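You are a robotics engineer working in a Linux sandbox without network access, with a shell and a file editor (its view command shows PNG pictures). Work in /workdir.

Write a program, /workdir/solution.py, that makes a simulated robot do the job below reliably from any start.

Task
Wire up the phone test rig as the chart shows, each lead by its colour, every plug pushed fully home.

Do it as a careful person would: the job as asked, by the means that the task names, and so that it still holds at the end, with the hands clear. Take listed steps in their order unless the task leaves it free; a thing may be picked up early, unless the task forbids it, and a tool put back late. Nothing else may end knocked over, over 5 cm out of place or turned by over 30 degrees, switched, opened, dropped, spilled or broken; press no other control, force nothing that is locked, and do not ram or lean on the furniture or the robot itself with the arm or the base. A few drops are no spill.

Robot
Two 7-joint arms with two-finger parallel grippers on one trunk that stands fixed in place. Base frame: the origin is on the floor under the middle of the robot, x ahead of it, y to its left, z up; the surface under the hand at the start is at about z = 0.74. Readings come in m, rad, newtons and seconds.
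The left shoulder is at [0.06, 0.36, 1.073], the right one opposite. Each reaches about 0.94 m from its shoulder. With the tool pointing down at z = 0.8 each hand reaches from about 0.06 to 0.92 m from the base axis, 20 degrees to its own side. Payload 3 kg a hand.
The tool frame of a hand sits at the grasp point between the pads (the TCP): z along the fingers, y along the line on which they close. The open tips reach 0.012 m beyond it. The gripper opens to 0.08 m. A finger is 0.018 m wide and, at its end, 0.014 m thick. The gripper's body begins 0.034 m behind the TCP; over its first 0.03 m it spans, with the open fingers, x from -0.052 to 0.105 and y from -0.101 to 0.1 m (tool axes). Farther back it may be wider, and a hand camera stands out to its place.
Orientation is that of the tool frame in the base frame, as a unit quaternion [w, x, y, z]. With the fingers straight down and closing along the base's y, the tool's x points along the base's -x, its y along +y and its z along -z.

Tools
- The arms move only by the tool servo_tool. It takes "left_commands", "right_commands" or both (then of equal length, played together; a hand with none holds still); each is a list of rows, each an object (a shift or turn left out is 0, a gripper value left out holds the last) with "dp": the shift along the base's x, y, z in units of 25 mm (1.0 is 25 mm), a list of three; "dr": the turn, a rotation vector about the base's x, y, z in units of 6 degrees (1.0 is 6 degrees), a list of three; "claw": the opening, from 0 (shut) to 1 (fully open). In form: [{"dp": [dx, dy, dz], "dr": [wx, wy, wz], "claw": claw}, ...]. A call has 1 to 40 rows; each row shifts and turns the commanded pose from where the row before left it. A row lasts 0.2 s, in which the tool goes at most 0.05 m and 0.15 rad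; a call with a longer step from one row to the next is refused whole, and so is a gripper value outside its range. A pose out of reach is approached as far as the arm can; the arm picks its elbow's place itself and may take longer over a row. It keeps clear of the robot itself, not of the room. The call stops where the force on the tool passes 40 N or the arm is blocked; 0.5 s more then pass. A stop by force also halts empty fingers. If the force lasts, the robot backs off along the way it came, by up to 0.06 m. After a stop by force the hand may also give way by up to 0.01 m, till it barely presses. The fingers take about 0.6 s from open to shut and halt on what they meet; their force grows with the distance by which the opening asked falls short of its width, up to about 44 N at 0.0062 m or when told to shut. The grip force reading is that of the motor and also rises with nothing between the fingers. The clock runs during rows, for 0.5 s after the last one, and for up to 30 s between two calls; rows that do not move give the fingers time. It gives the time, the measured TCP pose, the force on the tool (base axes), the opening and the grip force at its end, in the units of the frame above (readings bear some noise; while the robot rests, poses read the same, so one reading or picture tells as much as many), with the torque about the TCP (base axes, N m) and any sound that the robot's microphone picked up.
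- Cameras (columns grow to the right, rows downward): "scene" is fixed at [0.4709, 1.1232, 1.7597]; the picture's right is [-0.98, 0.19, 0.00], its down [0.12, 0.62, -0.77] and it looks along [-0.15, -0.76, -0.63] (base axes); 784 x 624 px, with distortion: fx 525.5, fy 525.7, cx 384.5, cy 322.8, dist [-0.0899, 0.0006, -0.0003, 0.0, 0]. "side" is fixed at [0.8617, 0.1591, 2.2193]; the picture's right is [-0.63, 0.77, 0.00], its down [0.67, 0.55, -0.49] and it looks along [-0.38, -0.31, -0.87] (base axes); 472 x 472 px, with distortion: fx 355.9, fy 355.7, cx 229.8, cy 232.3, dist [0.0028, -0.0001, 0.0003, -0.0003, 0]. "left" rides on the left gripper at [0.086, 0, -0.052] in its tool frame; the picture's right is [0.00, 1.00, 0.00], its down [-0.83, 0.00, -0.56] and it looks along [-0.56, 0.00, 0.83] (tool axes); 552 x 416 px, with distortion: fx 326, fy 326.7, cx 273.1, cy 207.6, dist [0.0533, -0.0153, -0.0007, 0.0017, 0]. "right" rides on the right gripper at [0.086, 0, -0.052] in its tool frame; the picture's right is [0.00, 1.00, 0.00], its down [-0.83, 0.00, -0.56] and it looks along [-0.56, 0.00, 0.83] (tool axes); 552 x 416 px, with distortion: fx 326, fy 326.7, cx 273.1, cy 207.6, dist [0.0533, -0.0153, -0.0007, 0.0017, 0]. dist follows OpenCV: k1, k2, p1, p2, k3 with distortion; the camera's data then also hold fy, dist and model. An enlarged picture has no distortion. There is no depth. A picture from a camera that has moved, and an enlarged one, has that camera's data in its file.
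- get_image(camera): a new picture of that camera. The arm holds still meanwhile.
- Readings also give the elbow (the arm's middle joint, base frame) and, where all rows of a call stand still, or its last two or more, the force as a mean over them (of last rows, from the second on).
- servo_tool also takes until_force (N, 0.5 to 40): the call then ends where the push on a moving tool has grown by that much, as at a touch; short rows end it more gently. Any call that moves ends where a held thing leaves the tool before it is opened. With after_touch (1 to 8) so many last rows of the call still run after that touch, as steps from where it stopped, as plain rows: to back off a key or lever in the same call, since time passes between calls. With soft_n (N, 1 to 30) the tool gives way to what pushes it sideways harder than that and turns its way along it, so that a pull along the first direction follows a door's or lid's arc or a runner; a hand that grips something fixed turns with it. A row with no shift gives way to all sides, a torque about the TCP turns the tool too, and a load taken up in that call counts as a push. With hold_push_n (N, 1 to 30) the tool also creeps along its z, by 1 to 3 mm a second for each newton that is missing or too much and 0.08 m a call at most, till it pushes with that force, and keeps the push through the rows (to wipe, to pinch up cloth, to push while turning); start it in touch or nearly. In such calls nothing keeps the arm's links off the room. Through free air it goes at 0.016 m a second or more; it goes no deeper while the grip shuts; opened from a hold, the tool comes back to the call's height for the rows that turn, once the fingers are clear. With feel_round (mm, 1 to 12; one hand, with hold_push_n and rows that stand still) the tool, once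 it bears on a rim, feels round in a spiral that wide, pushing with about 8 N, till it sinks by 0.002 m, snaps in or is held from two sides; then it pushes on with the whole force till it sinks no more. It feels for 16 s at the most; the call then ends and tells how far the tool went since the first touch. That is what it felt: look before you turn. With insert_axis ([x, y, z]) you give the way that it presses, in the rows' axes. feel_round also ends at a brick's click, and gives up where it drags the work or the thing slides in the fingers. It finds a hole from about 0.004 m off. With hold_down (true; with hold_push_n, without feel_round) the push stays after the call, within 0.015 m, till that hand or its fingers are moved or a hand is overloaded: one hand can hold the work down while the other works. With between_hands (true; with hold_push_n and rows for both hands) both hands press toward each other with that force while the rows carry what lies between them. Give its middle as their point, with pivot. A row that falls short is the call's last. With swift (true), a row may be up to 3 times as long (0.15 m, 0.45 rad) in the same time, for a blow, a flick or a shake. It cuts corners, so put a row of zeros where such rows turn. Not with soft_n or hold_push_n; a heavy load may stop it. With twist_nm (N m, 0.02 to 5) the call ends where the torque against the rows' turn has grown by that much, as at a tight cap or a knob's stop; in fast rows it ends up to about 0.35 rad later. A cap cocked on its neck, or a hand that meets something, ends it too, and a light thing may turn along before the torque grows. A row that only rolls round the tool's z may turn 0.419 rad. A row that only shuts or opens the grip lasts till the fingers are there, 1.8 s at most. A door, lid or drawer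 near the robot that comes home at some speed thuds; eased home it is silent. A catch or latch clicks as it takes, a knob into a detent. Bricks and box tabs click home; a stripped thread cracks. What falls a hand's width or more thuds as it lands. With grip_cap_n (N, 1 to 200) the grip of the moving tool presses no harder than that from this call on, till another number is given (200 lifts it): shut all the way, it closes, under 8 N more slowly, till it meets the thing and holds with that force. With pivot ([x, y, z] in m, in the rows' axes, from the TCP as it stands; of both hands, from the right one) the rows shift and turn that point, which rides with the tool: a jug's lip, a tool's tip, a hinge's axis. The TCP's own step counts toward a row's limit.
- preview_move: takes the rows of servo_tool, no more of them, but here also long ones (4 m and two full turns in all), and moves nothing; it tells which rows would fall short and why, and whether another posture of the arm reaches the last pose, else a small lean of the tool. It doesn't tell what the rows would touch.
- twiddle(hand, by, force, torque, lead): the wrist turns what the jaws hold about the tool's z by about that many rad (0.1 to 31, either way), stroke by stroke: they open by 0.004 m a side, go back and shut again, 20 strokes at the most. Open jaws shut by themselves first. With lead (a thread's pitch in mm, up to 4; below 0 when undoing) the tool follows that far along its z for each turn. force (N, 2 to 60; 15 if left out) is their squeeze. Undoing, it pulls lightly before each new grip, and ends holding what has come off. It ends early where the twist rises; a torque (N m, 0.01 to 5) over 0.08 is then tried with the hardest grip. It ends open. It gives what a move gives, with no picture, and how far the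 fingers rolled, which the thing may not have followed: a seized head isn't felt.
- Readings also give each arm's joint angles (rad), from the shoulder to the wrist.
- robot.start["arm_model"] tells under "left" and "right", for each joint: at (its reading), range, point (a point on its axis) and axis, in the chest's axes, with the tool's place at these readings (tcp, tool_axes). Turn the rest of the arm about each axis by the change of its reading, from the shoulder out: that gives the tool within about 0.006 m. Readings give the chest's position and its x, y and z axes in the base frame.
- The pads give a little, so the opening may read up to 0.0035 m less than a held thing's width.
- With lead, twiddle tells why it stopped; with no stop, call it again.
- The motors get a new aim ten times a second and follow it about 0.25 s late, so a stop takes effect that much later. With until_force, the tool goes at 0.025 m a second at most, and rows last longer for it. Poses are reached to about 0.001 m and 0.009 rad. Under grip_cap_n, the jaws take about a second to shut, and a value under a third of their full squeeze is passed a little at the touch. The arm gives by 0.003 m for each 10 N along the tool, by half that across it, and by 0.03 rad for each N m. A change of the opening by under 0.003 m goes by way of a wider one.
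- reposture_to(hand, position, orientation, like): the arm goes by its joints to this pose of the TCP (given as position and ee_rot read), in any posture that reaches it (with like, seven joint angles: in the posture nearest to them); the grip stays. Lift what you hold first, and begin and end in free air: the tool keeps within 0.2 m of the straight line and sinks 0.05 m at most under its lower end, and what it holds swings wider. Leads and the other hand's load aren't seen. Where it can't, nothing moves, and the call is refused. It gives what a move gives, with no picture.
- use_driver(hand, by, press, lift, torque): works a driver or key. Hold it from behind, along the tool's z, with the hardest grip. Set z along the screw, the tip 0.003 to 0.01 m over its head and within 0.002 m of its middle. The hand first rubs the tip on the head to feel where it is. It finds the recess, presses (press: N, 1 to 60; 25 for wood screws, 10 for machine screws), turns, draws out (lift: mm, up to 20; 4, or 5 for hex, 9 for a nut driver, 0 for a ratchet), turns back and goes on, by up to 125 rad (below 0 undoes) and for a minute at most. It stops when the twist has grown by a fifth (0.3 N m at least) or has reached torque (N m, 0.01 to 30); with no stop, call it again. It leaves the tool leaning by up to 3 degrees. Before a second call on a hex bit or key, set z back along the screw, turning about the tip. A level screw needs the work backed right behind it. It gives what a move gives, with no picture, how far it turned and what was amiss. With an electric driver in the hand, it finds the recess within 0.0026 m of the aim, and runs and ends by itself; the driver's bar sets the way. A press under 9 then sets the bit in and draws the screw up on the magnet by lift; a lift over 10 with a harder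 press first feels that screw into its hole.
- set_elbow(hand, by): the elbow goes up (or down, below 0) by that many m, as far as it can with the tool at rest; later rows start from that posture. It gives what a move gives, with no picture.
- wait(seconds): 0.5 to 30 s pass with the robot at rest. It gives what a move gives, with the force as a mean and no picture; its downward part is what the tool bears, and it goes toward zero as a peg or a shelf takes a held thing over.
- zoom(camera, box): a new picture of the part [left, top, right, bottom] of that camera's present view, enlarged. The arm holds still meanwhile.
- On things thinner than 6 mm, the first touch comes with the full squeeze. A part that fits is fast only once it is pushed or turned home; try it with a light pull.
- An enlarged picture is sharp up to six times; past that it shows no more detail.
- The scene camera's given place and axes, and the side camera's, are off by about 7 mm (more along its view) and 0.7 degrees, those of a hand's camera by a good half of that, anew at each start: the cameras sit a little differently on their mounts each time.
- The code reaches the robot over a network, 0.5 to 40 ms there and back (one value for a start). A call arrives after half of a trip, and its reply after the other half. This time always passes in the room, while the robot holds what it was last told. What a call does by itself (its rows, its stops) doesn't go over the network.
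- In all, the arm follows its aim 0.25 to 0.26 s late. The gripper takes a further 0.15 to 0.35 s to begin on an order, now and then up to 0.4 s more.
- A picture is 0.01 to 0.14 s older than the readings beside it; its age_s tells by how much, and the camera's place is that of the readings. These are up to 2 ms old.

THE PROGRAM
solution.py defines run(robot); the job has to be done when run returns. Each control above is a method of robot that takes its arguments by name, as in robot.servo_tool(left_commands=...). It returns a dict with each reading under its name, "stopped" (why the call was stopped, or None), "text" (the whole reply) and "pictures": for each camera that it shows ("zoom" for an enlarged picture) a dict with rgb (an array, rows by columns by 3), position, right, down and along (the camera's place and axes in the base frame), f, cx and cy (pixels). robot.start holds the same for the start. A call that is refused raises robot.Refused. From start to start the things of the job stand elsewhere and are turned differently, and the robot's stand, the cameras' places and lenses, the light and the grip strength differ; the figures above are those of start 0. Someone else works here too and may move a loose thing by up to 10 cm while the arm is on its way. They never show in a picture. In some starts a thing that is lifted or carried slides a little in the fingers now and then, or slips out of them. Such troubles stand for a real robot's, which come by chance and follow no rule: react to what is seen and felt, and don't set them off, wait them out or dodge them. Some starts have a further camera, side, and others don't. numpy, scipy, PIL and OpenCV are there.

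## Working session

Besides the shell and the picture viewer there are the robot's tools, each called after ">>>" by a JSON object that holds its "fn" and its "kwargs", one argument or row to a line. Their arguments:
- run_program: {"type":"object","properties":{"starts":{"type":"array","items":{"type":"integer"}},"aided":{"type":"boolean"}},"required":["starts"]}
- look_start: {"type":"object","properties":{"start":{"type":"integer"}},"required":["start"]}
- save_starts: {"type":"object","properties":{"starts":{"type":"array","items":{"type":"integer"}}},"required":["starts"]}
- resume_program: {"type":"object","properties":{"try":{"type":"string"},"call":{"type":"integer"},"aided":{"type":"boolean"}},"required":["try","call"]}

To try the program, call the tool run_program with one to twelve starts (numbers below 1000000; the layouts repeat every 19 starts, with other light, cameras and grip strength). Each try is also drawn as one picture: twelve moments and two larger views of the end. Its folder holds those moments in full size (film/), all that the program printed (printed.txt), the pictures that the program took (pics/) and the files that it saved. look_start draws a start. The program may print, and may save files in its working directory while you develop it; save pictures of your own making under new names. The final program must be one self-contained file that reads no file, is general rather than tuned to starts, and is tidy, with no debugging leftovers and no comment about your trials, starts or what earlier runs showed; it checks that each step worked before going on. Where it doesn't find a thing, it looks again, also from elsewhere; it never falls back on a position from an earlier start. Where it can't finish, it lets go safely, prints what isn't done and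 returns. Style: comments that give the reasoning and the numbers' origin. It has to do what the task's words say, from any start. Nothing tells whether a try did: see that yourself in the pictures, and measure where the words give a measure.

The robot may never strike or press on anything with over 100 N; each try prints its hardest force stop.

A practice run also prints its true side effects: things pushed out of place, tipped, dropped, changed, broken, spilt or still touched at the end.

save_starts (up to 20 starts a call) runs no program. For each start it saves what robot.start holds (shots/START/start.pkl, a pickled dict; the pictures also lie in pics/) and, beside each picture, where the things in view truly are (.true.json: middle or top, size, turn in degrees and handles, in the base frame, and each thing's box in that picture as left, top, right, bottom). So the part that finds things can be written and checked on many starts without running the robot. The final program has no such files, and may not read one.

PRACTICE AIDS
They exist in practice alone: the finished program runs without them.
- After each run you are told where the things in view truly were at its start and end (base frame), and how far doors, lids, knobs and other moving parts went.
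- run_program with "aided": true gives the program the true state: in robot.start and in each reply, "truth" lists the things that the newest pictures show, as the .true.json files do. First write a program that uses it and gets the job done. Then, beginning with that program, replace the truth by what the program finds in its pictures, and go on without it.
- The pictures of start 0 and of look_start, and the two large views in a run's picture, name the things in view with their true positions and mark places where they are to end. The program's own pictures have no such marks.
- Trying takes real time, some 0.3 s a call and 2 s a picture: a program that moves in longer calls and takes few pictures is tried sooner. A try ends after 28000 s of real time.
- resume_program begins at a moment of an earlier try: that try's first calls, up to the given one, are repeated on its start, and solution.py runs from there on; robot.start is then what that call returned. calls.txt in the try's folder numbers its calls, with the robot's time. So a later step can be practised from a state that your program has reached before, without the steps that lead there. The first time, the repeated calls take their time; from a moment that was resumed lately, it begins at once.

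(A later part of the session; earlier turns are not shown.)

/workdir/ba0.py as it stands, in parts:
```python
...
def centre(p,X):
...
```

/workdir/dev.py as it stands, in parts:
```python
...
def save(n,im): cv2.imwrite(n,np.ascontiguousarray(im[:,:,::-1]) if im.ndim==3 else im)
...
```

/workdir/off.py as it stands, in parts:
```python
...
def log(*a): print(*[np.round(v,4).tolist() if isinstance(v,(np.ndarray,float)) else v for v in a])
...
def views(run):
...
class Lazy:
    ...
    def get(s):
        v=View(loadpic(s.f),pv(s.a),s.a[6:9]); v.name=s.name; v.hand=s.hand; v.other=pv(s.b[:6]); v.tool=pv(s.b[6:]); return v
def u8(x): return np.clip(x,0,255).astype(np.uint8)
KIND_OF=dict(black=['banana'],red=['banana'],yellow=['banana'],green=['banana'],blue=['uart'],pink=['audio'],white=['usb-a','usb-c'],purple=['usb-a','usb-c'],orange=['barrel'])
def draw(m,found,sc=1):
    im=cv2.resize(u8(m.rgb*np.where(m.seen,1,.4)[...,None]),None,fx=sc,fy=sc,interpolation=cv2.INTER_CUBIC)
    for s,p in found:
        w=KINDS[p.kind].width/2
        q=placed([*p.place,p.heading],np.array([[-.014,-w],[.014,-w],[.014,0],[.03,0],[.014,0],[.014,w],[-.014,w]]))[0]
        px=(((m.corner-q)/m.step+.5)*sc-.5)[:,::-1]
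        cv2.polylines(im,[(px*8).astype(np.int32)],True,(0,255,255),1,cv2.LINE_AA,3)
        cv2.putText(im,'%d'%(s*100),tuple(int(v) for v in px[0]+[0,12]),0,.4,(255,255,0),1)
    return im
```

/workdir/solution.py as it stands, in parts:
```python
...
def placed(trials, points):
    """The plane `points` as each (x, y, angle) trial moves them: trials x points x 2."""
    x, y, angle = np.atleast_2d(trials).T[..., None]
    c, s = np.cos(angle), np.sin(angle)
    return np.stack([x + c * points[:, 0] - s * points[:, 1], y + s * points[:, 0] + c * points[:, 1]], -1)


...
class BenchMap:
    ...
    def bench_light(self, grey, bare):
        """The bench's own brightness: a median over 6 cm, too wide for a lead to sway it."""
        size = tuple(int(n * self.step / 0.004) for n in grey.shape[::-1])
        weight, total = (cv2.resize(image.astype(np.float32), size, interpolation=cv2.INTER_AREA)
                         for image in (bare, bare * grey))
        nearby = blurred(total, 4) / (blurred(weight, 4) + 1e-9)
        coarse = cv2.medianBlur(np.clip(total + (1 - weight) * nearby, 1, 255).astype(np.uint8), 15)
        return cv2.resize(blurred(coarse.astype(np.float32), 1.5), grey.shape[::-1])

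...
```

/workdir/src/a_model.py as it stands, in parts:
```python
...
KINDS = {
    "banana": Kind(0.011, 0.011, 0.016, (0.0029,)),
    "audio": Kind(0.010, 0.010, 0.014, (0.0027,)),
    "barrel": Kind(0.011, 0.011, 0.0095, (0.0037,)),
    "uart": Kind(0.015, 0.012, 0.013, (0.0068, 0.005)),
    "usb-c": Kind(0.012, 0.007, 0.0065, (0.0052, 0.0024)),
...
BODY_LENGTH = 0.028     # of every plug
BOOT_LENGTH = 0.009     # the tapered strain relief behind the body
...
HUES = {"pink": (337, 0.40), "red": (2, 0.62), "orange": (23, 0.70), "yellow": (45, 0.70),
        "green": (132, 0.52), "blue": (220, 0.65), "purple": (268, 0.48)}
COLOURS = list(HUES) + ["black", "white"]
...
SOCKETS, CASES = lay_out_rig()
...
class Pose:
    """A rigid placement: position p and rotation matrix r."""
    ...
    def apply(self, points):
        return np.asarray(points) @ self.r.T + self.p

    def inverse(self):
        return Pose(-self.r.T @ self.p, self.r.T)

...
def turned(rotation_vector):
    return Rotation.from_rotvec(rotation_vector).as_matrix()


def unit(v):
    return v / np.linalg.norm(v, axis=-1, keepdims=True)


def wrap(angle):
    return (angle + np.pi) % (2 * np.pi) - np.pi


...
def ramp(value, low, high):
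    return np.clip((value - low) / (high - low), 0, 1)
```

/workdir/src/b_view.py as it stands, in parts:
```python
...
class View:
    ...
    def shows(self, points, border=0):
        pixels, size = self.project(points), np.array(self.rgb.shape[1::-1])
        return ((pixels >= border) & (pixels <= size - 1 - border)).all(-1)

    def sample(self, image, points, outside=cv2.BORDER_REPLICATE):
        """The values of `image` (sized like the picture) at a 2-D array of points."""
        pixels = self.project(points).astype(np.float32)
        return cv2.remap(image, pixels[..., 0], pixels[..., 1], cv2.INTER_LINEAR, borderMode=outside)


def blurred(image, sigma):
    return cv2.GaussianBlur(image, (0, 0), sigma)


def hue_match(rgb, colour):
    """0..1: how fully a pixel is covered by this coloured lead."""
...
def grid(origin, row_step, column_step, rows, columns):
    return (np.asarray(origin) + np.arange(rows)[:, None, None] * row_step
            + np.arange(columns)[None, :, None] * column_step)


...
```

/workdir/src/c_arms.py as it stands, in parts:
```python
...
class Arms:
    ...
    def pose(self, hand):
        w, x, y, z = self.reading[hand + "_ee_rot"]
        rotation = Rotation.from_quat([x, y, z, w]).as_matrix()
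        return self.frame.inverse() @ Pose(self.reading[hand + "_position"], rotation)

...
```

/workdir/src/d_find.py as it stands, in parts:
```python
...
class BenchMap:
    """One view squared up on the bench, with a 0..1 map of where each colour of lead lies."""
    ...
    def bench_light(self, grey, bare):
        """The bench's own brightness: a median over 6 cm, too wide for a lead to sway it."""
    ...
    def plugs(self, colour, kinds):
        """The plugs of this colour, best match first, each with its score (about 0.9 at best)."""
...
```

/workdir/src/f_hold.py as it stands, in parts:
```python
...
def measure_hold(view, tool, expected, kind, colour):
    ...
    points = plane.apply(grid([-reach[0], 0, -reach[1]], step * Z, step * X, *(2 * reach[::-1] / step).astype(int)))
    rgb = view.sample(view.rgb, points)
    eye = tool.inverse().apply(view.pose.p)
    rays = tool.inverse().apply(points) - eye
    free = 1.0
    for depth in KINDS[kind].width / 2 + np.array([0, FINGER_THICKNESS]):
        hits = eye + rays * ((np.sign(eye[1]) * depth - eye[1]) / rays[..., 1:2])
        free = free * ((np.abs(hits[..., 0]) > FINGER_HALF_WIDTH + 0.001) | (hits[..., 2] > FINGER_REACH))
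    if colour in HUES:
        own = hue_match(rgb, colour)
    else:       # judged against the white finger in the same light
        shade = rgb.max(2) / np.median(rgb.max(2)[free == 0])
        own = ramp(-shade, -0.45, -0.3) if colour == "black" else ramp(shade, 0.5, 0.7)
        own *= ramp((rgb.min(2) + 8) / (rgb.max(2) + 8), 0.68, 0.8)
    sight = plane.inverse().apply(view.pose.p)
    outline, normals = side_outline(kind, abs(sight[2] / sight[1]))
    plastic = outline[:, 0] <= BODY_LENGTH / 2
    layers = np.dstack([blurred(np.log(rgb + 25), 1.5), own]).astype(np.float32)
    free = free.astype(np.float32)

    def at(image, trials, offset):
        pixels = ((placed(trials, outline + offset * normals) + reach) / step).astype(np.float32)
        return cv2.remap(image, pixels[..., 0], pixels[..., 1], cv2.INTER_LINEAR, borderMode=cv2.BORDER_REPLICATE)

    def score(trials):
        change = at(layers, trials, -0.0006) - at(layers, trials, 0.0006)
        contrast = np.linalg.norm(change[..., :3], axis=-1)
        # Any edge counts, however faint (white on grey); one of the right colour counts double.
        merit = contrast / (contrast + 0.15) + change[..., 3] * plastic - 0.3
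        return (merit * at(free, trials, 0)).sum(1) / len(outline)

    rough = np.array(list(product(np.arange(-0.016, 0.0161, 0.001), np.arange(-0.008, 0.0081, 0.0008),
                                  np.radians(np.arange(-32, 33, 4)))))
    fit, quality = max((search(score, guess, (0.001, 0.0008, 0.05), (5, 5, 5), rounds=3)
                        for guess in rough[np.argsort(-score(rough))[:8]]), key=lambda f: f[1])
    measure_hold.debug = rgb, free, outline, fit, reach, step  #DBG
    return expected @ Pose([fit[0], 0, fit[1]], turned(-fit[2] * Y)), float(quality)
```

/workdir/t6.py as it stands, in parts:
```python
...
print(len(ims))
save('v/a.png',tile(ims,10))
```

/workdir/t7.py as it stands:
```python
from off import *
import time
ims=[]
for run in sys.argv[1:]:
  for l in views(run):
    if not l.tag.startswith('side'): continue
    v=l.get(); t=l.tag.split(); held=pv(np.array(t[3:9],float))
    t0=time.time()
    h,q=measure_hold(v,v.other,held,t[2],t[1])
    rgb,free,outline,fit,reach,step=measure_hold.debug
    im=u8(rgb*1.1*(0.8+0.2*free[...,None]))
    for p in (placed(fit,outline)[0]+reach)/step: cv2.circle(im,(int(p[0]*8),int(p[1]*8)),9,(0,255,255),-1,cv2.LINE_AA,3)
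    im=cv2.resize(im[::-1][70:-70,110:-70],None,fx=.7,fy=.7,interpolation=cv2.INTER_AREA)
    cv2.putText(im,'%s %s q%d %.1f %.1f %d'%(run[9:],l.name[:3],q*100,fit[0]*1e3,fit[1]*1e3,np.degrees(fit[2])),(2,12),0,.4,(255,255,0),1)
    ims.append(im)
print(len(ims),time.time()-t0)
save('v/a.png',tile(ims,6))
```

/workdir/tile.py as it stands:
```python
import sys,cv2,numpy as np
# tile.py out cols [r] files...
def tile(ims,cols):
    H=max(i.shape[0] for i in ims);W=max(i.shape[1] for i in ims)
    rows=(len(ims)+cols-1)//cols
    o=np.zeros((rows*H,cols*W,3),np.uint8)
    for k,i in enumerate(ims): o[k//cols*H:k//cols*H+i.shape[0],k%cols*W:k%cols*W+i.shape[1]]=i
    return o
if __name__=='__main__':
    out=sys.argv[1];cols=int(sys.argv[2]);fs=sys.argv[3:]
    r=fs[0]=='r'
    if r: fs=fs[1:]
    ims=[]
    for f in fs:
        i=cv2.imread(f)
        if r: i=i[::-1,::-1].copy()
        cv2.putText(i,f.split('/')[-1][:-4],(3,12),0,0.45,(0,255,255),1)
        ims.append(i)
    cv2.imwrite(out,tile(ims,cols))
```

View /workdir/v/a.png

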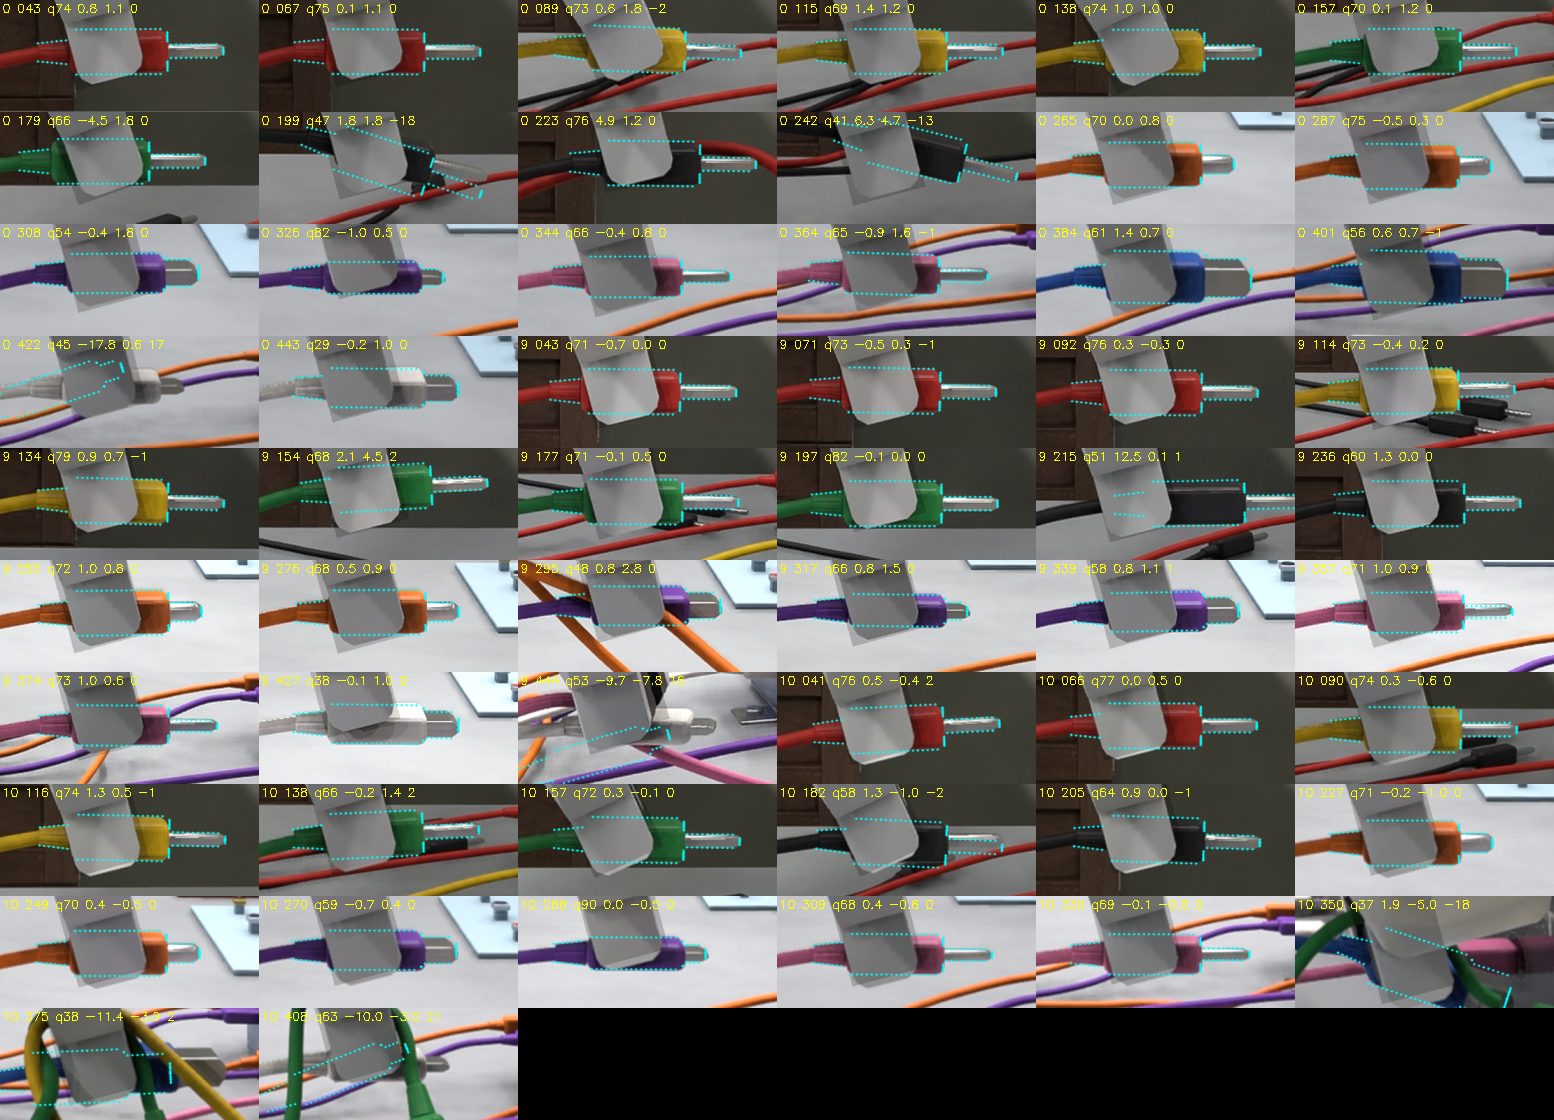

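```bash
cd /workdir && python3 - <<'E'
s=open('src/f_hold.py').read()
a=s.index("    def score(trials):"); b=s.index("    rough = ")
s=s[:a]+'''    def score(trials):
        inside, outside = at(layers, trials, -0.0006), at(layers, trials, 0.0006)
        contrast = np.linalg.norm((inside - outside)[..., :3], axis=-1)
        # Any edge counts, however faint (white on grey), if the plug's own stuff lies inside it.
        fitting = np.where(plastic, inside[..., 3], inside[..., 4])
        merit = fitting * contrast / (contrast + faint) - 0.25
        if colour != "white":
            merit += 0.5 * plastic * (inside - outside)[..., 3]
        # A stray cable makes one edge; the plug makes the upper and the lower one.
        upper, lower = np.split(merit * at(free, trials, 0), 2, axis=1)
        merit = 0.5 * np.minimum(upper, lower) + 0.25 * (upper + lower)
        return merit.mean(1) - 0.04 * np.linalg.norm(np.atleast_2d(trials) / (0.012, 0.006, 0.35), axis=1)

'''+s[b:]
a=s.index("    if colour in HUES:"); b=s.index("    sight = ")
s=s[:a]+'''    # Black and white are judged against the white finger in the same light.
    shade = rgb.max(2) / np.median(rgb.max(2)[free == 0])
    plain = ramp((rgb.min(2) + 15) / (rgb.max(2) + 15), 0.55, 0.7)
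    own = (hue_match(rgb, colour) if colour in HUES else
           plain * ramp(-shade, -0.6, -0.4) if colour == "black" else plain * ramp(shade, 0.4, 0.6))
    faint = 0.06 if colour == "white" else 0.12
'''+s[b:]
s=s.replace("1.5), own])","1.5), own, plain])").replace("    layers = np.dstack([blurred(np.log(rgb + 25), 1.5), own, plain]).astype(np.float32)","    layers = np.dstack([blurred(np.log(rgb + 25), 1.5), own, plain]).astype(np.float32)")
open('src/f_hold.py','w').write(s)
s=open('t7.py').read()
s=s.replace("    v=l.get();","    if len(ONLY) and l.tag.split()[1] not in ONLY: continue\n    v=l.get();").replace("ims=[]","ims=[]\nimport os\nONLY=os.environ.get('ONLY','').split()")
open('t7.py','w').write(s)
E
ONLY="white black purple blue" python3 t7.py 009_start{0,9,10,2,5,6}
```

```text
44 0.5976312160491943
```

View /workdir/v/a.png

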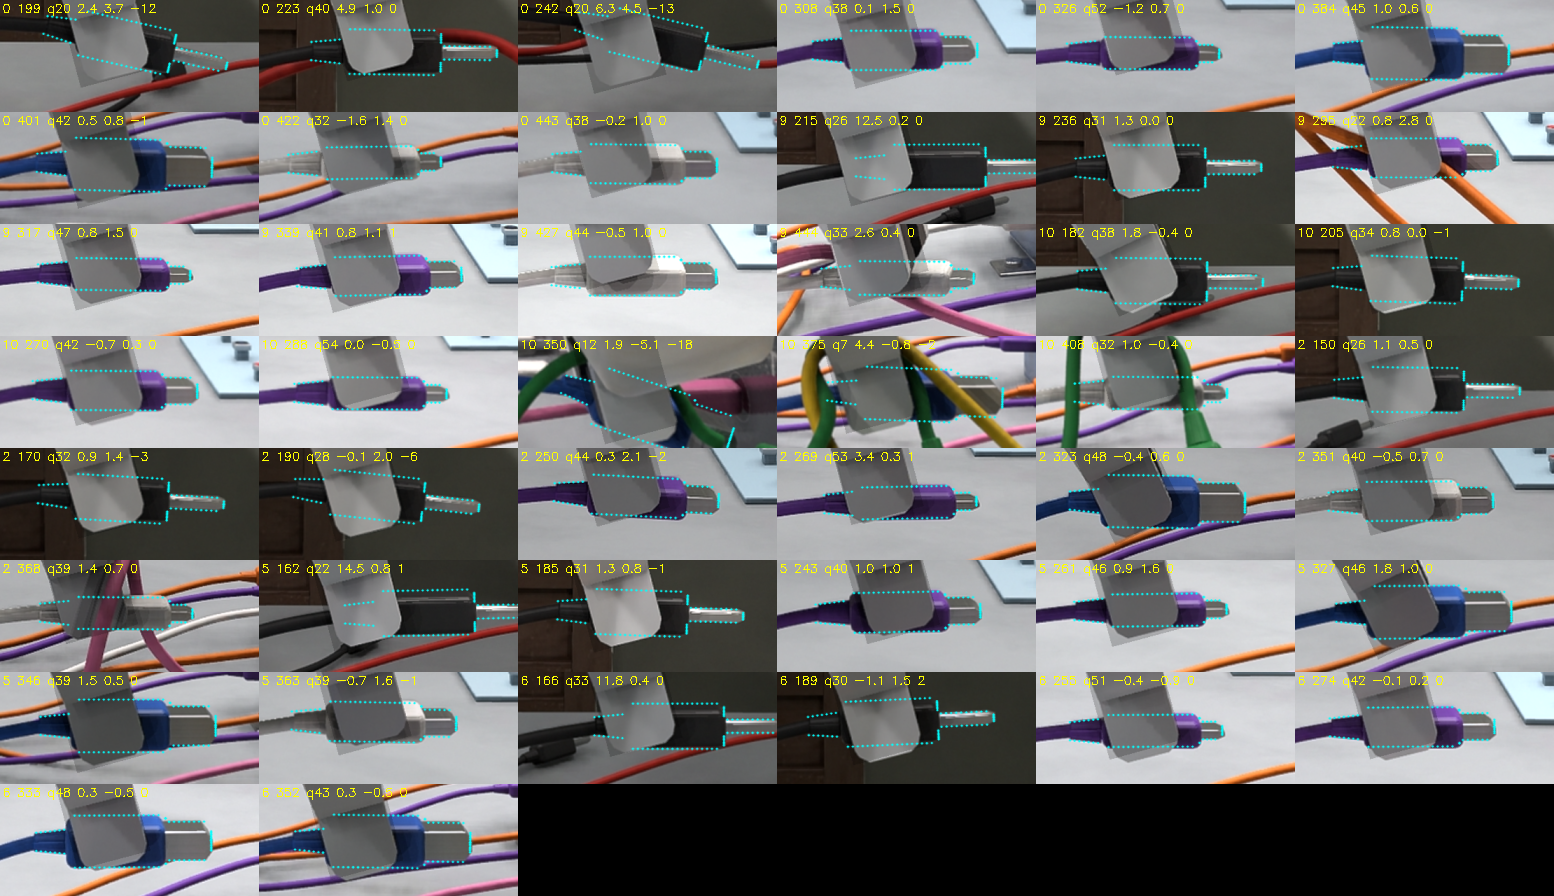

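```bash
cd /workdir && cat > t8.py <<'E'
from off import *
import os
ims=[]
want=os.environ.get('ONLY','black').split()
for run in sys.argv[1:]:
  L=open(f'runs/{run}/log.txt').read().splitlines()
  cols=[L[i+1].split()[1] for i,l in enumerate(L) if l.startswith('VIEW') and ' close ' in l]
  for l,c in zip([l for l in views(run) if l.tag.startswith('close')],cols):
    if c not in want: continue
    v=l.get(); cen=np.array(l.tag.split()[1:3],float)
    m=BenchMap(v,v.tool,0.08,cen,0.065,0.0005)
    f=m.plugs(c,KIND_OF[c])
    i0=int((m.corner[0]-cen[0])/m.step); sl=slice(max(0,i0-80),max(0,i0-80)+170)
    a=draw(m,f)[sl,45:-45]; b=u8(np.dstack([m.cover[c]]*3)*255)[sl,45:-45]
    ims.append(np.vstack([a,b]))
save('v/a.png',tile(ims,9))
E
python3 t8.py 009_start{0,9,10,2,5,6}
```

```text
(no output)
```

View /workdir/v/a.png

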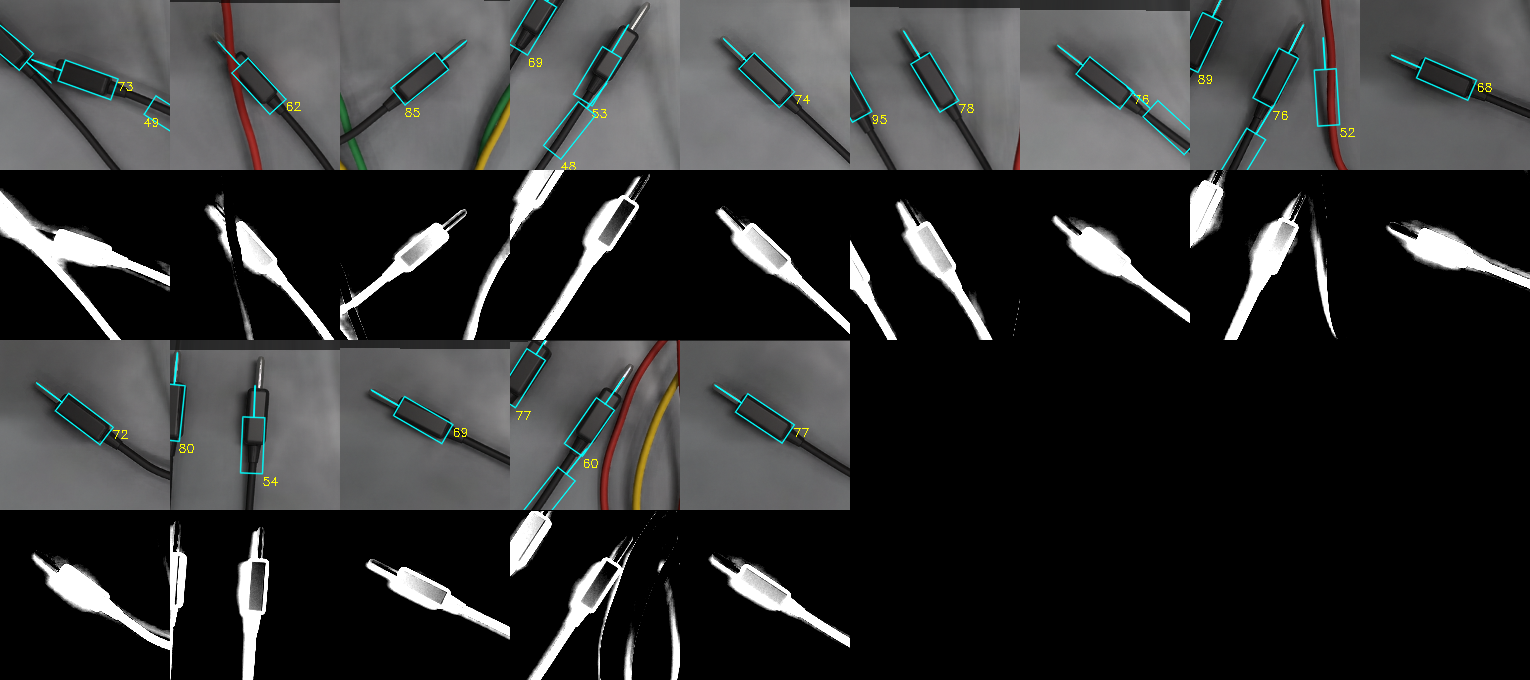

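```bash
cd /workdir && cat > t8b.py <<'E'
from off import *
import os
ims=[]
for run in sys.argv[1:]:
  L=open(f'runs/{run}/log.txt').read().splitlines()
  cols=[L[i+1].split()[1] for i,l in enumerate(L) if l.startswith('VIEW') and ' close ' in l]
  for l,c in list(zip([l for l in views(run) if l.tag.startswith('close')],cols)):
    if c!='black': continue
    v=l.get(); cen=np.array(l.tag.split()[1:3],float)
    m=BenchMap(v,v.tool,0.08,cen,0.065,0.0005)
    g=m.rgb.mean(2); plain=m.rgb.min(2)>0.8*m.rgb.max(2); bare=m.seen&plain
    bare&=np.abs(g/m.bench_light(g,bare)-1)<.15
    sh=g/m.bench_light(g,bare)
    im=np.zeros(g.shape+(3,),np.uint8)
    for t,col in ((9,(90,90,90)),(.8,(0,0,160)),(.7,(0,160,160)),(.6,(0,200,0)),(.52,(255,255,0)),(.45,(255,120,0)),(.38,(255,255,255))): im[sh<t]=col
    im[~plain]=(0,0,0)
    i0=int((m.corner[0]-cen[0])/m.step); sl=slice(max(0,i0-80),max(0,i0-80)+170)
    ims.append(im[sl,45:-45])
save('v/a.png',tile(ims,7))
E
python3 t8b.py 009_start{0,9,10,2,5,6}
```

```text
(no output)
```

View /workdir/v/a.png

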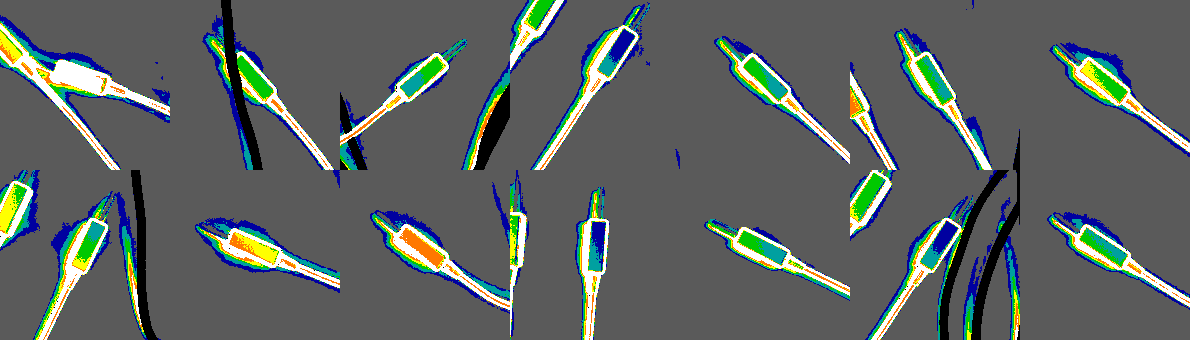

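```bash
cd /workdir && cp -r src src_009 && cat > src/d_find.py <<'E'
# ---------------------------------------------------------------------------------------------
# Fitting a plug's outline to a picture
# ---------------------------------------------------------------------------------------------

FINGER_REACH, FINGER_HALF_WIDTH, FINGER_THICKNESS = 0.012, 0.009, 0.014     # from the data sheet


def trials_round(guess, reach, counts):
    return guess + np.array(list(product(*map(np.linspace, -np.array(reach), reach, counts))))


def search(score, trials, steps):
    """The best of the `trials`, refined within one of their `steps`, and its score."""
    results = []
    for guess in trials[np.argsort(-score(trials))[:5]]:
        for reach in (np.array(steps), np.array(steps) / 3):
            finer = trials_round(guess, reach, (5, 5, 5))
            scores = score(finer)
            guess = finer[scores.argmax()]
        results.append((guess, float(scores.max())))
    return max(results, key=lambda result: result[1])


def placed(trials, points):
    """The plane `points` as each (x, y, angle) trial moves them: trials x points x 2."""
    x, y, angle = np.atleast_2d(trials).T[..., None]
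    c, s = np.cos(angle), np.sin(angle)
    return np.stack([x + c * points[:, 0] - s * points[:, 1], y + s * points[:, 0] + c * points[:, 1]], -1)


def patch(u_range, v_range, step=0.001):
    """Points that evenly fill a rectangle and its mirror image about the u axis."""
    u, v = (np.arange(a + step / 2, b, step) for a, b in (u_range, v_range))
    return np.array(list(product(u, np.r_[v, -v])))


def plug_outline(kind, from_side):
    """Points on a plug's outline, their normals, and how far each edge reaches in depth."""
    width, height, tip, inner = KINDS[kind]
    order = -1 if from_side else 1
    body, body_depth = np.array([width, height])[::order] / 2 - (0, 0.002)      # edges rounded by 2 mm
    # The tips are 1 mm slimmer all round than the outlines printed on their sockets.
    metal, metal_depth = np.array(inner)[::order] - 0.001 if len(inner) == 2 else (inner[0] - 0.001, 0)
    end = BODY_LENGTH / 2
    edges = [((0.002 - end, body), (end - 0.002, body), body_depth),
             ((end, body - 0.001), (end, min(metal + 0.001, body - 0.002)), body_depth),
             ((end + 0.001, metal), (end + tip - 0.002, metal), metal_depth),
             ((end + tip, metal / 2), (end + tip, 0), 0),
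             ((-end, min(0.0042, body - 0.001)), (-end, body - 0.0005), body_depth),
             ((-end - BOOT_LENGTH, 0.0025), (-end - 0.001, 0.0032), 0)]
    rows = []
    for a, b, depth in edges:
        run = np.subtract(b, a)
        # Few edges run crosswise, and they alone fix the plug lengthwise: sample them densely.
        count = 2 + int(np.linalg.norm(run) / (0.0015 if run[0] else 0.0005))
        rows += [(*point, *(unit(run)[::-1] * (-1, 1)), depth) for point in np.linspace(a, b, count)]
    rows = np.vstack([rows, np.array(rows) * (1, -1, 1, -1, 1)])
    return rows[:, :2], rows[:, 2:4], rows[:, 4]


class Sheet:
    """A rectangle of the plane z = 0 of `plane`, squared up from a view."""

    def __init__(self, view, plane, low, high, step):
        self.step, self.corner = step, np.array(high)
        self.eye = plane.inverse().apply(view.pose.p)
        points = grid([*high, 0], -step * X, -step * Y, *(np.subtract(high, low) / step).astype(int))
        self.points, self.places = points[..., :2], plane.apply(points)
        self.rgb = rgb = view.sample(view.rgb, self.places)
        self.seen = view.shows(self.places)
        self.plain = ramp((rgb.min(2) + 12) / (rgb.max(2) + 12), 0.62, 0.78)       # 1 where colourless
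        self.cover = {colour: hue_match(rgb, colour) for colour in HUES}

    def at(self, image, points):
        pixels = ((self.corner - points) / self.step).astype(np.float32)
        return cv2.remap(image.astype(np.float32, copy=False), pixels[..., 1], pixels[..., 0], cv2.INTER_LINEAR)

    def finger_crossings(self, view, tool, axis, levels):
        """Where the lines of sight cross planes of the tool frame, square to one of its axes."""
        eye = tool.inverse().apply(view.pose.p)
        rays = tool.inverse().apply(self.places) - eye
        return [eye + rays * ((level - eye[axis]) / rays[..., axis, None]) for level in levels]

    def outline_scorer(self, kind, colour, from_side=False):
        """A function that rates (x, y, angle) trials: 0.3 to 0.7 for a plug in plain sight."""
        points, normals, depths = plug_outline(kind, from_side)
        plastic = points[:, 0] <= BODY_LENGTH / 2
        layers = np.dstack([blurred(np.log(self.rgb + 25), 0.0003 / self.step), self.cover[colour]])
        plain, seen = self.plain.astype(np.float32), self.seen.astype(np.float32)
        gap = 0.0005 + self.step / 2
        faint = 0.06 if colour == "white" else 0.12      # contrast that earns half the marks

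        def score(trials):
            spots, outward = placed(trials, points), placed(trials * (0, 0, 1), normals)
            # Seen at a slant, a body looks wider by its depth.
            slant = np.abs(((spots - self.eye[:2]) * outward).sum(-1) / self.eye[2])
            within, beyond = (spots + (slant * depths + side)[..., None] * outward for side in (-gap, gap))
            inside = self.at(layers, within)
            change = inside - self.at(layers, beyond)
            contrast = np.linalg.norm(change[..., :3], axis=-1)
            # Any edge counts, however faint, if the plug's own stuff lies inside it.
            merit = np.where(plastic, inside[..., 3], self.at(plain, within)) * contrast / (contrast + faint) - 0.25
            if colour != "white":       # which may look just like the bench behind it
                merit += 0.5 * plastic * change[..., 3]
            # A stray cable makes one edge; a plug makes both.
            one, other = np.split(merit * self.at(seen, spots), 2, axis=1)
            return (0.5 * np.minimum(one, other) + 0.25 * (one + other)).mean(1)

        return score


def measure_hold(view, tool, expected, kind, colour):
    """A held plug's pose in the tool frame, from a side view, and how well the outline fits.

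    The flat pads fix all but its two shifts and its turn in their plane.
    """
    sheet = Sheet(view, tool @ expected @ Pose(r=turned(np.pi / 2 * X)), (-0.055, -0.03), (0.055, 0.03), 0.0002)
    near = np.sign(tool.inverse().apply(view.pose.p)[1]) * (KINDS[kind].width / 2 + np.array([0, FINGER_THICKNESS]))
    finger = np.any([(np.abs(hits[..., 0]) < FINGER_HALF_WIDTH + 0.001) & (hits[..., 2] < FINGER_REACH)
                     for hits in sheet.finger_crossings(view, tool, 1, near)], 0)
    sheet.seen &= ~finger
    # Black and white are judged against the white finger in the same light.
    shade = sheet.rgb.max(2) / np.median(sheet.rgb.max(2)[finger])
    sheet.cover.update(black=sheet.plain * ramp(-shade, -0.6, -0.4), white=sheet.plain * ramp(shade, 0.4, 0.6))
    outline = sheet.outline_scorer(kind, colour, from_side=True)

    def score(trials):      # in doubt, the plug is where it was gripped
        return outline(trials) - 0.04 * np.linalg.norm(trials / (0.012, 0.006, 0.35), axis=1)

    fit, quality = search(score, trials_round(0, (0.016, 0.008, 0.56), (33, 21, 17)), (0.001, 0.0008, 0.05))
    measure_hold.debug = sheet, fit  #DBG
    return expected @ Pose([fit[0], 0, fit[1]], turned(-fit[2] * Y)), quality


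# ---------------------------------------------------------------------------------------------
# Finding leads on the bench
# ---------------------------------------------------------------------------------------------

Plug = namedtuple("Plug", "place heading kind score")       # place: the middle of its body, (x, y)
PLUG_LEVEL = 0.005      # a lying plug's middle is 3.5 to 6 mm above the bench
BENCH_EDGE = (-0.325, 0.125)    # 1 cm inside its near edge and its left edge
BRACKETS = [np.array([-0.011, (low[1] + high[1]) / 2]) for low, high in CASES.values()]


def toward(heading):
    return np.stack([np.cos(heading), np.sin(heading)], -1)


def offsets_from(plug, points):
    """How far `points` lie along a plug and across it."""
    return (points - plug.place) @ turned(plug.heading * Z)[:2, :2]


def overlap(a, b):
    return (np.abs(offsets_from(b, a.place)) < (0.022, 0.008)).all()


class BenchMap(Sheet):
    """The bench round `centre`, with a 0..1 map of where each colour of lead covers it."""

    def __init__(self, view, tool, opening, centre, reach, step, level=PLUG_LEVEL):
        super().__init__(view, Pose(level * Z), (max(centre[0] - reach, BENCH_EDGE[0]), centre[1] - reach),
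                         (min(centre[0] + reach, 0.0), centre[1] + reach), step)
        # The fingers' near and far faces, with some room to spare.
        for hits in self.finger_crossings(view, tool, 0, (0.011, -0.013)):
            self.seen &= (hits[..., 2] > 0.014) | (np.abs(hits[..., 1]) < opening / 2 - 0.005)
        self.seen &= self.points[..., 1] < BENCH_EDGE[1]
        grey, bare = self.rgb.mean(2), self.seen & (self.plain > 0.99)
        bare &= np.abs(grey / self.bench_light(grey, bare) - 1) < 0.15
        shade = grey / self.bench_light(grey, bare)
        # Black plastic shows under half the bench's brightness, but for its glossy top, which is
        # filled in. White plastic shows a quarter more; so do the cases' metal brackets.
        plastic = self.plain * ~np.any([(np.abs(self.points - place) < 0.0135).all(-1) for place in BRACKETS], 0)
        self.cover.update(black=plastic * ramp(-shade, -0.6, -0.42), white=plastic * ramp(shade, 1.08, 1.24))
        self.cover = {colour: (cover * self.seen).astype(np.float32) for colour, cover in self.cover.items()}
        self.shade = shade  #DBG

    def bench_light(self, grey, bare):
        """The bench's own brightness: a median over 6 cm, too wide for a lead to sway it."""
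        size = tuple(int(n * self.step / 0.004) for n in grey.shape[::-1])
        weight, total = (cv2.resize(image.astype(np.float32), size, interpolation=cv2.INTER_AREA)
                         for image in (bare, bare * grey))
        nearby = blurred(total, 4) / (blurred(weight, 4) + 1e-9)
        coarse = cv2.medianBlur(np.clip(total + (1 - weight) * nearby, 1, 255).astype(np.uint8), 15)
        return cv2.resize(blurred(coarse.astype(np.float32), 1.5), grey.shape[::-1])

    def others(self, colour):
        return np.max([cover for other, cover in self.cover.items() if other != colour], 0)

    def plugs(self, colour, kinds):
        """The plugs of this colour, best match first."""
        own = self.cover[colour]
        if colour == "black":
            disc = cv2.getStructuringElement(cv2.MORPH_ELLIPSE, (2 * int(0.005 / self.step) + 1,) * 2)
            own = cv2.morphologyEx(own, cv2.MORPH_CLOSE, disc)
        # What lies under another lead may or may not be this one.
        maybe = np.maximum(own, 0.5 * np.max([self.cover[other] for other in HUES if other != colour], 0))
        # Blurred by 3 mm a cable alone stays near 0.5, while a plug's body comes close to 1.
        thick = np.minimum(blurred(own, 0.003 / self.step) + 0.25, blurred(maybe, 0.003 / self.step))
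        scorers = {kind: self.outline_scorer(kind, colour) for kind in kinds}
        found = []
        for _ in range(8):
            if thick.max() < 0.55:
                break
            seed = self.points[np.unravel_index(thick.argmax(), thick.shape)]
            thick[np.linalg.norm(self.points - seed, axis=-1) < 0.009] = 0
            plug = self.fit_plug(blurred(maybe, 0.001 / self.step), seed, scorers)
            if plug.score > PLUG_SCORE and not any(overlap(plug, other) for other in found):
                found.append(plug)
                thick[(np.abs(offsets_from(plug, self.points)) < (0.024, KINDS[plug.kind].width / 2 + 0.002)).all(-1)] = 0
        return sorted(found, key=lambda plug: -plug.score)

    def fit_plug(self, cover, seed, scorers):
        """A coloured bar between bare strips gives the plug's axis; its outline gives the rest."""
        half = np.mean([KINDS[kind].width for kind in scorers]) / 2
        bar, strips = (patch((-0.014, 0.014), across, 0.002) for across in ((0, half), (half + 0.001, half + 0.004)))
        trials = trials_round([*seed, 0], (0.009, 0.009, np.pi / 2), (10, 10, 25))
        merit = self.at(cover, placed(trials, bar)).mean(1) - 0.6 * self.at(cover, placed(trials, strips)).mean(1)
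        axis = trials[merit.argmax()]
        near = trials_round(0, (0.009, 0.002, 0.14), (15, 5, 5))
        trials = np.vstack([np.column_stack([placed(axis, near[:, :2])[0], axis[2] + flip + near[:, 2]])
                            for flip in (0, np.pi)])
        fits = {kind: search(score, trials, (0.001, 0.001, 0.05)) for kind, score in scorers.items()}
        kind = max(fits, key=lambda kind: fits[kind][1])
        (x, y, heading), score = fits[kind]
        return Plug(np.array([x, y]), wrap(heading), kind, score)


PLUG_SCORE = 0.1
E
rm src/f_hold.py
sed -i '/^FINGER_REACH, FINGER_HALF_WIDTH/d' src/e_grip.py
python3 - <<'E'
s=open('off.py').read()
s=s[:s.index('def draw')]+'''def draw(m,found,sc=1):
    im=cv2.resize(u8(m.rgb*np.where(m.seen,1,.4)[...,None]),None,fx=sc,fy=sc,interpolation=cv2.INTER_CUBIC)
    for p in found:
        w=KINDS[p.kind].width/2; t=.014+KINDS[p.kind].tip
        q=placed([*p.place,p.heading],np.array([[-.014,-w],[.014,-w],[.014,0],[t,0],[.014,0],[.014,w],[-.014,w]]))[0]
        px=topx(m,q,sc)
        cv2.polylines(im,[(px*8).astype(np.int32)],True,(0,255,255),1,cv2.LINE_AA,3)
        cv2.putText(im,'%d'%(p.score*100),tuple(int(v) for v in px[0]+[0,12]),0,.4,(255,255,0),1)
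    return im
def topx(m,q,sc=1): return (((m.corner-q)/m.step+.5)*sc-.5)[...,::-1]
'''
open('off.py','w').write(s)
s=open('t8.py').read()
s=s.replace("    ims.append(np.vstack([a,b]))","    ims.append(a)").replace("save(","print(len(ims),time.time()-t0)\nsave(").replace("ims=[]","ims=[]; import time; t0=time.time()").replace("tile(ims,9)","tile(ims,10)")
open('t8.py','w').write(s)
E
ONLY="black white purple blue red" python3 t8.py 009_start{0,9,10,2,5,6}
```

```text
69 45.45186734199524
```

View /workdir/v/a.png

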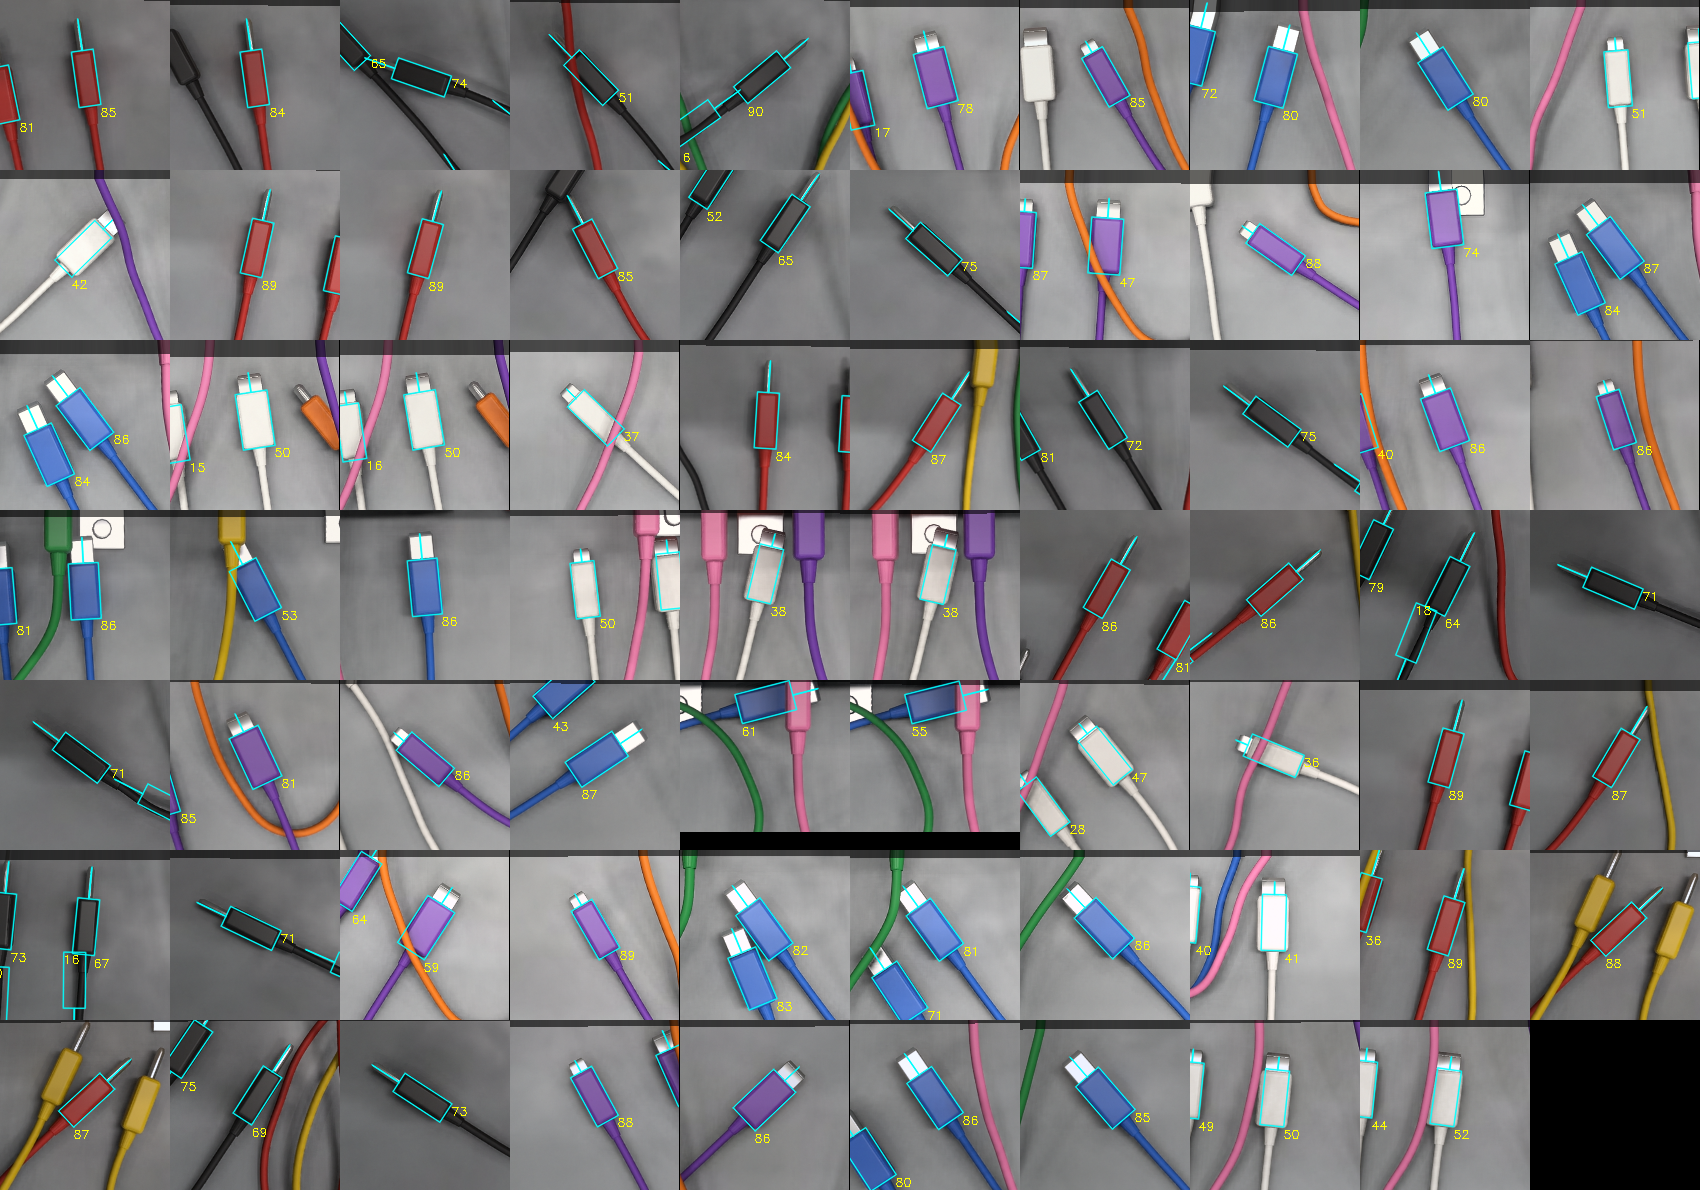

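```bash
cd /workdir && sed -i 's/            if colour != "white":       # which may look just like the bench behind it/            if colour != "white" or not from_side:      # from there the bench may look just as white/; s/^PLUG_SCORE = 0.1/PLUG_SCORE = 0.15/' src/d_find.py && cat > t9.py <<'E'
from off import *
import time
ims=[];t0=time.time()
for spec in sys.argv[1:]:
  run,idx=spec.split(':')
  vs=[l for l in views(run) if l.tag in('over','')]
  for i in idx.split(','):
    v=vs[int(i)].get()
    m=BenchMap(v,v.tool,0.08,(-0.15,v.pose.p[1]),0.22,0.001)
    f=[p for c in COLOURS for p in m.plugs(c,KIND_OF[c])]
    im=draw(m,f); cv2.putText(im,run+' '+v.name,(2,320),0,.4,(255,255,0),1); ims.append(im)
print((time.time()-t0)/len(ims))
save('v/a.png',tile(ims,4))
E
python3 t9.py 008_start1:0,1,2,3 008_start3:0,1,2,3 008_start8:0,2 008_start11:0,1 009_start2:-1,-2 009_start6:-1,-3
```

```text
5.917377308011055
```

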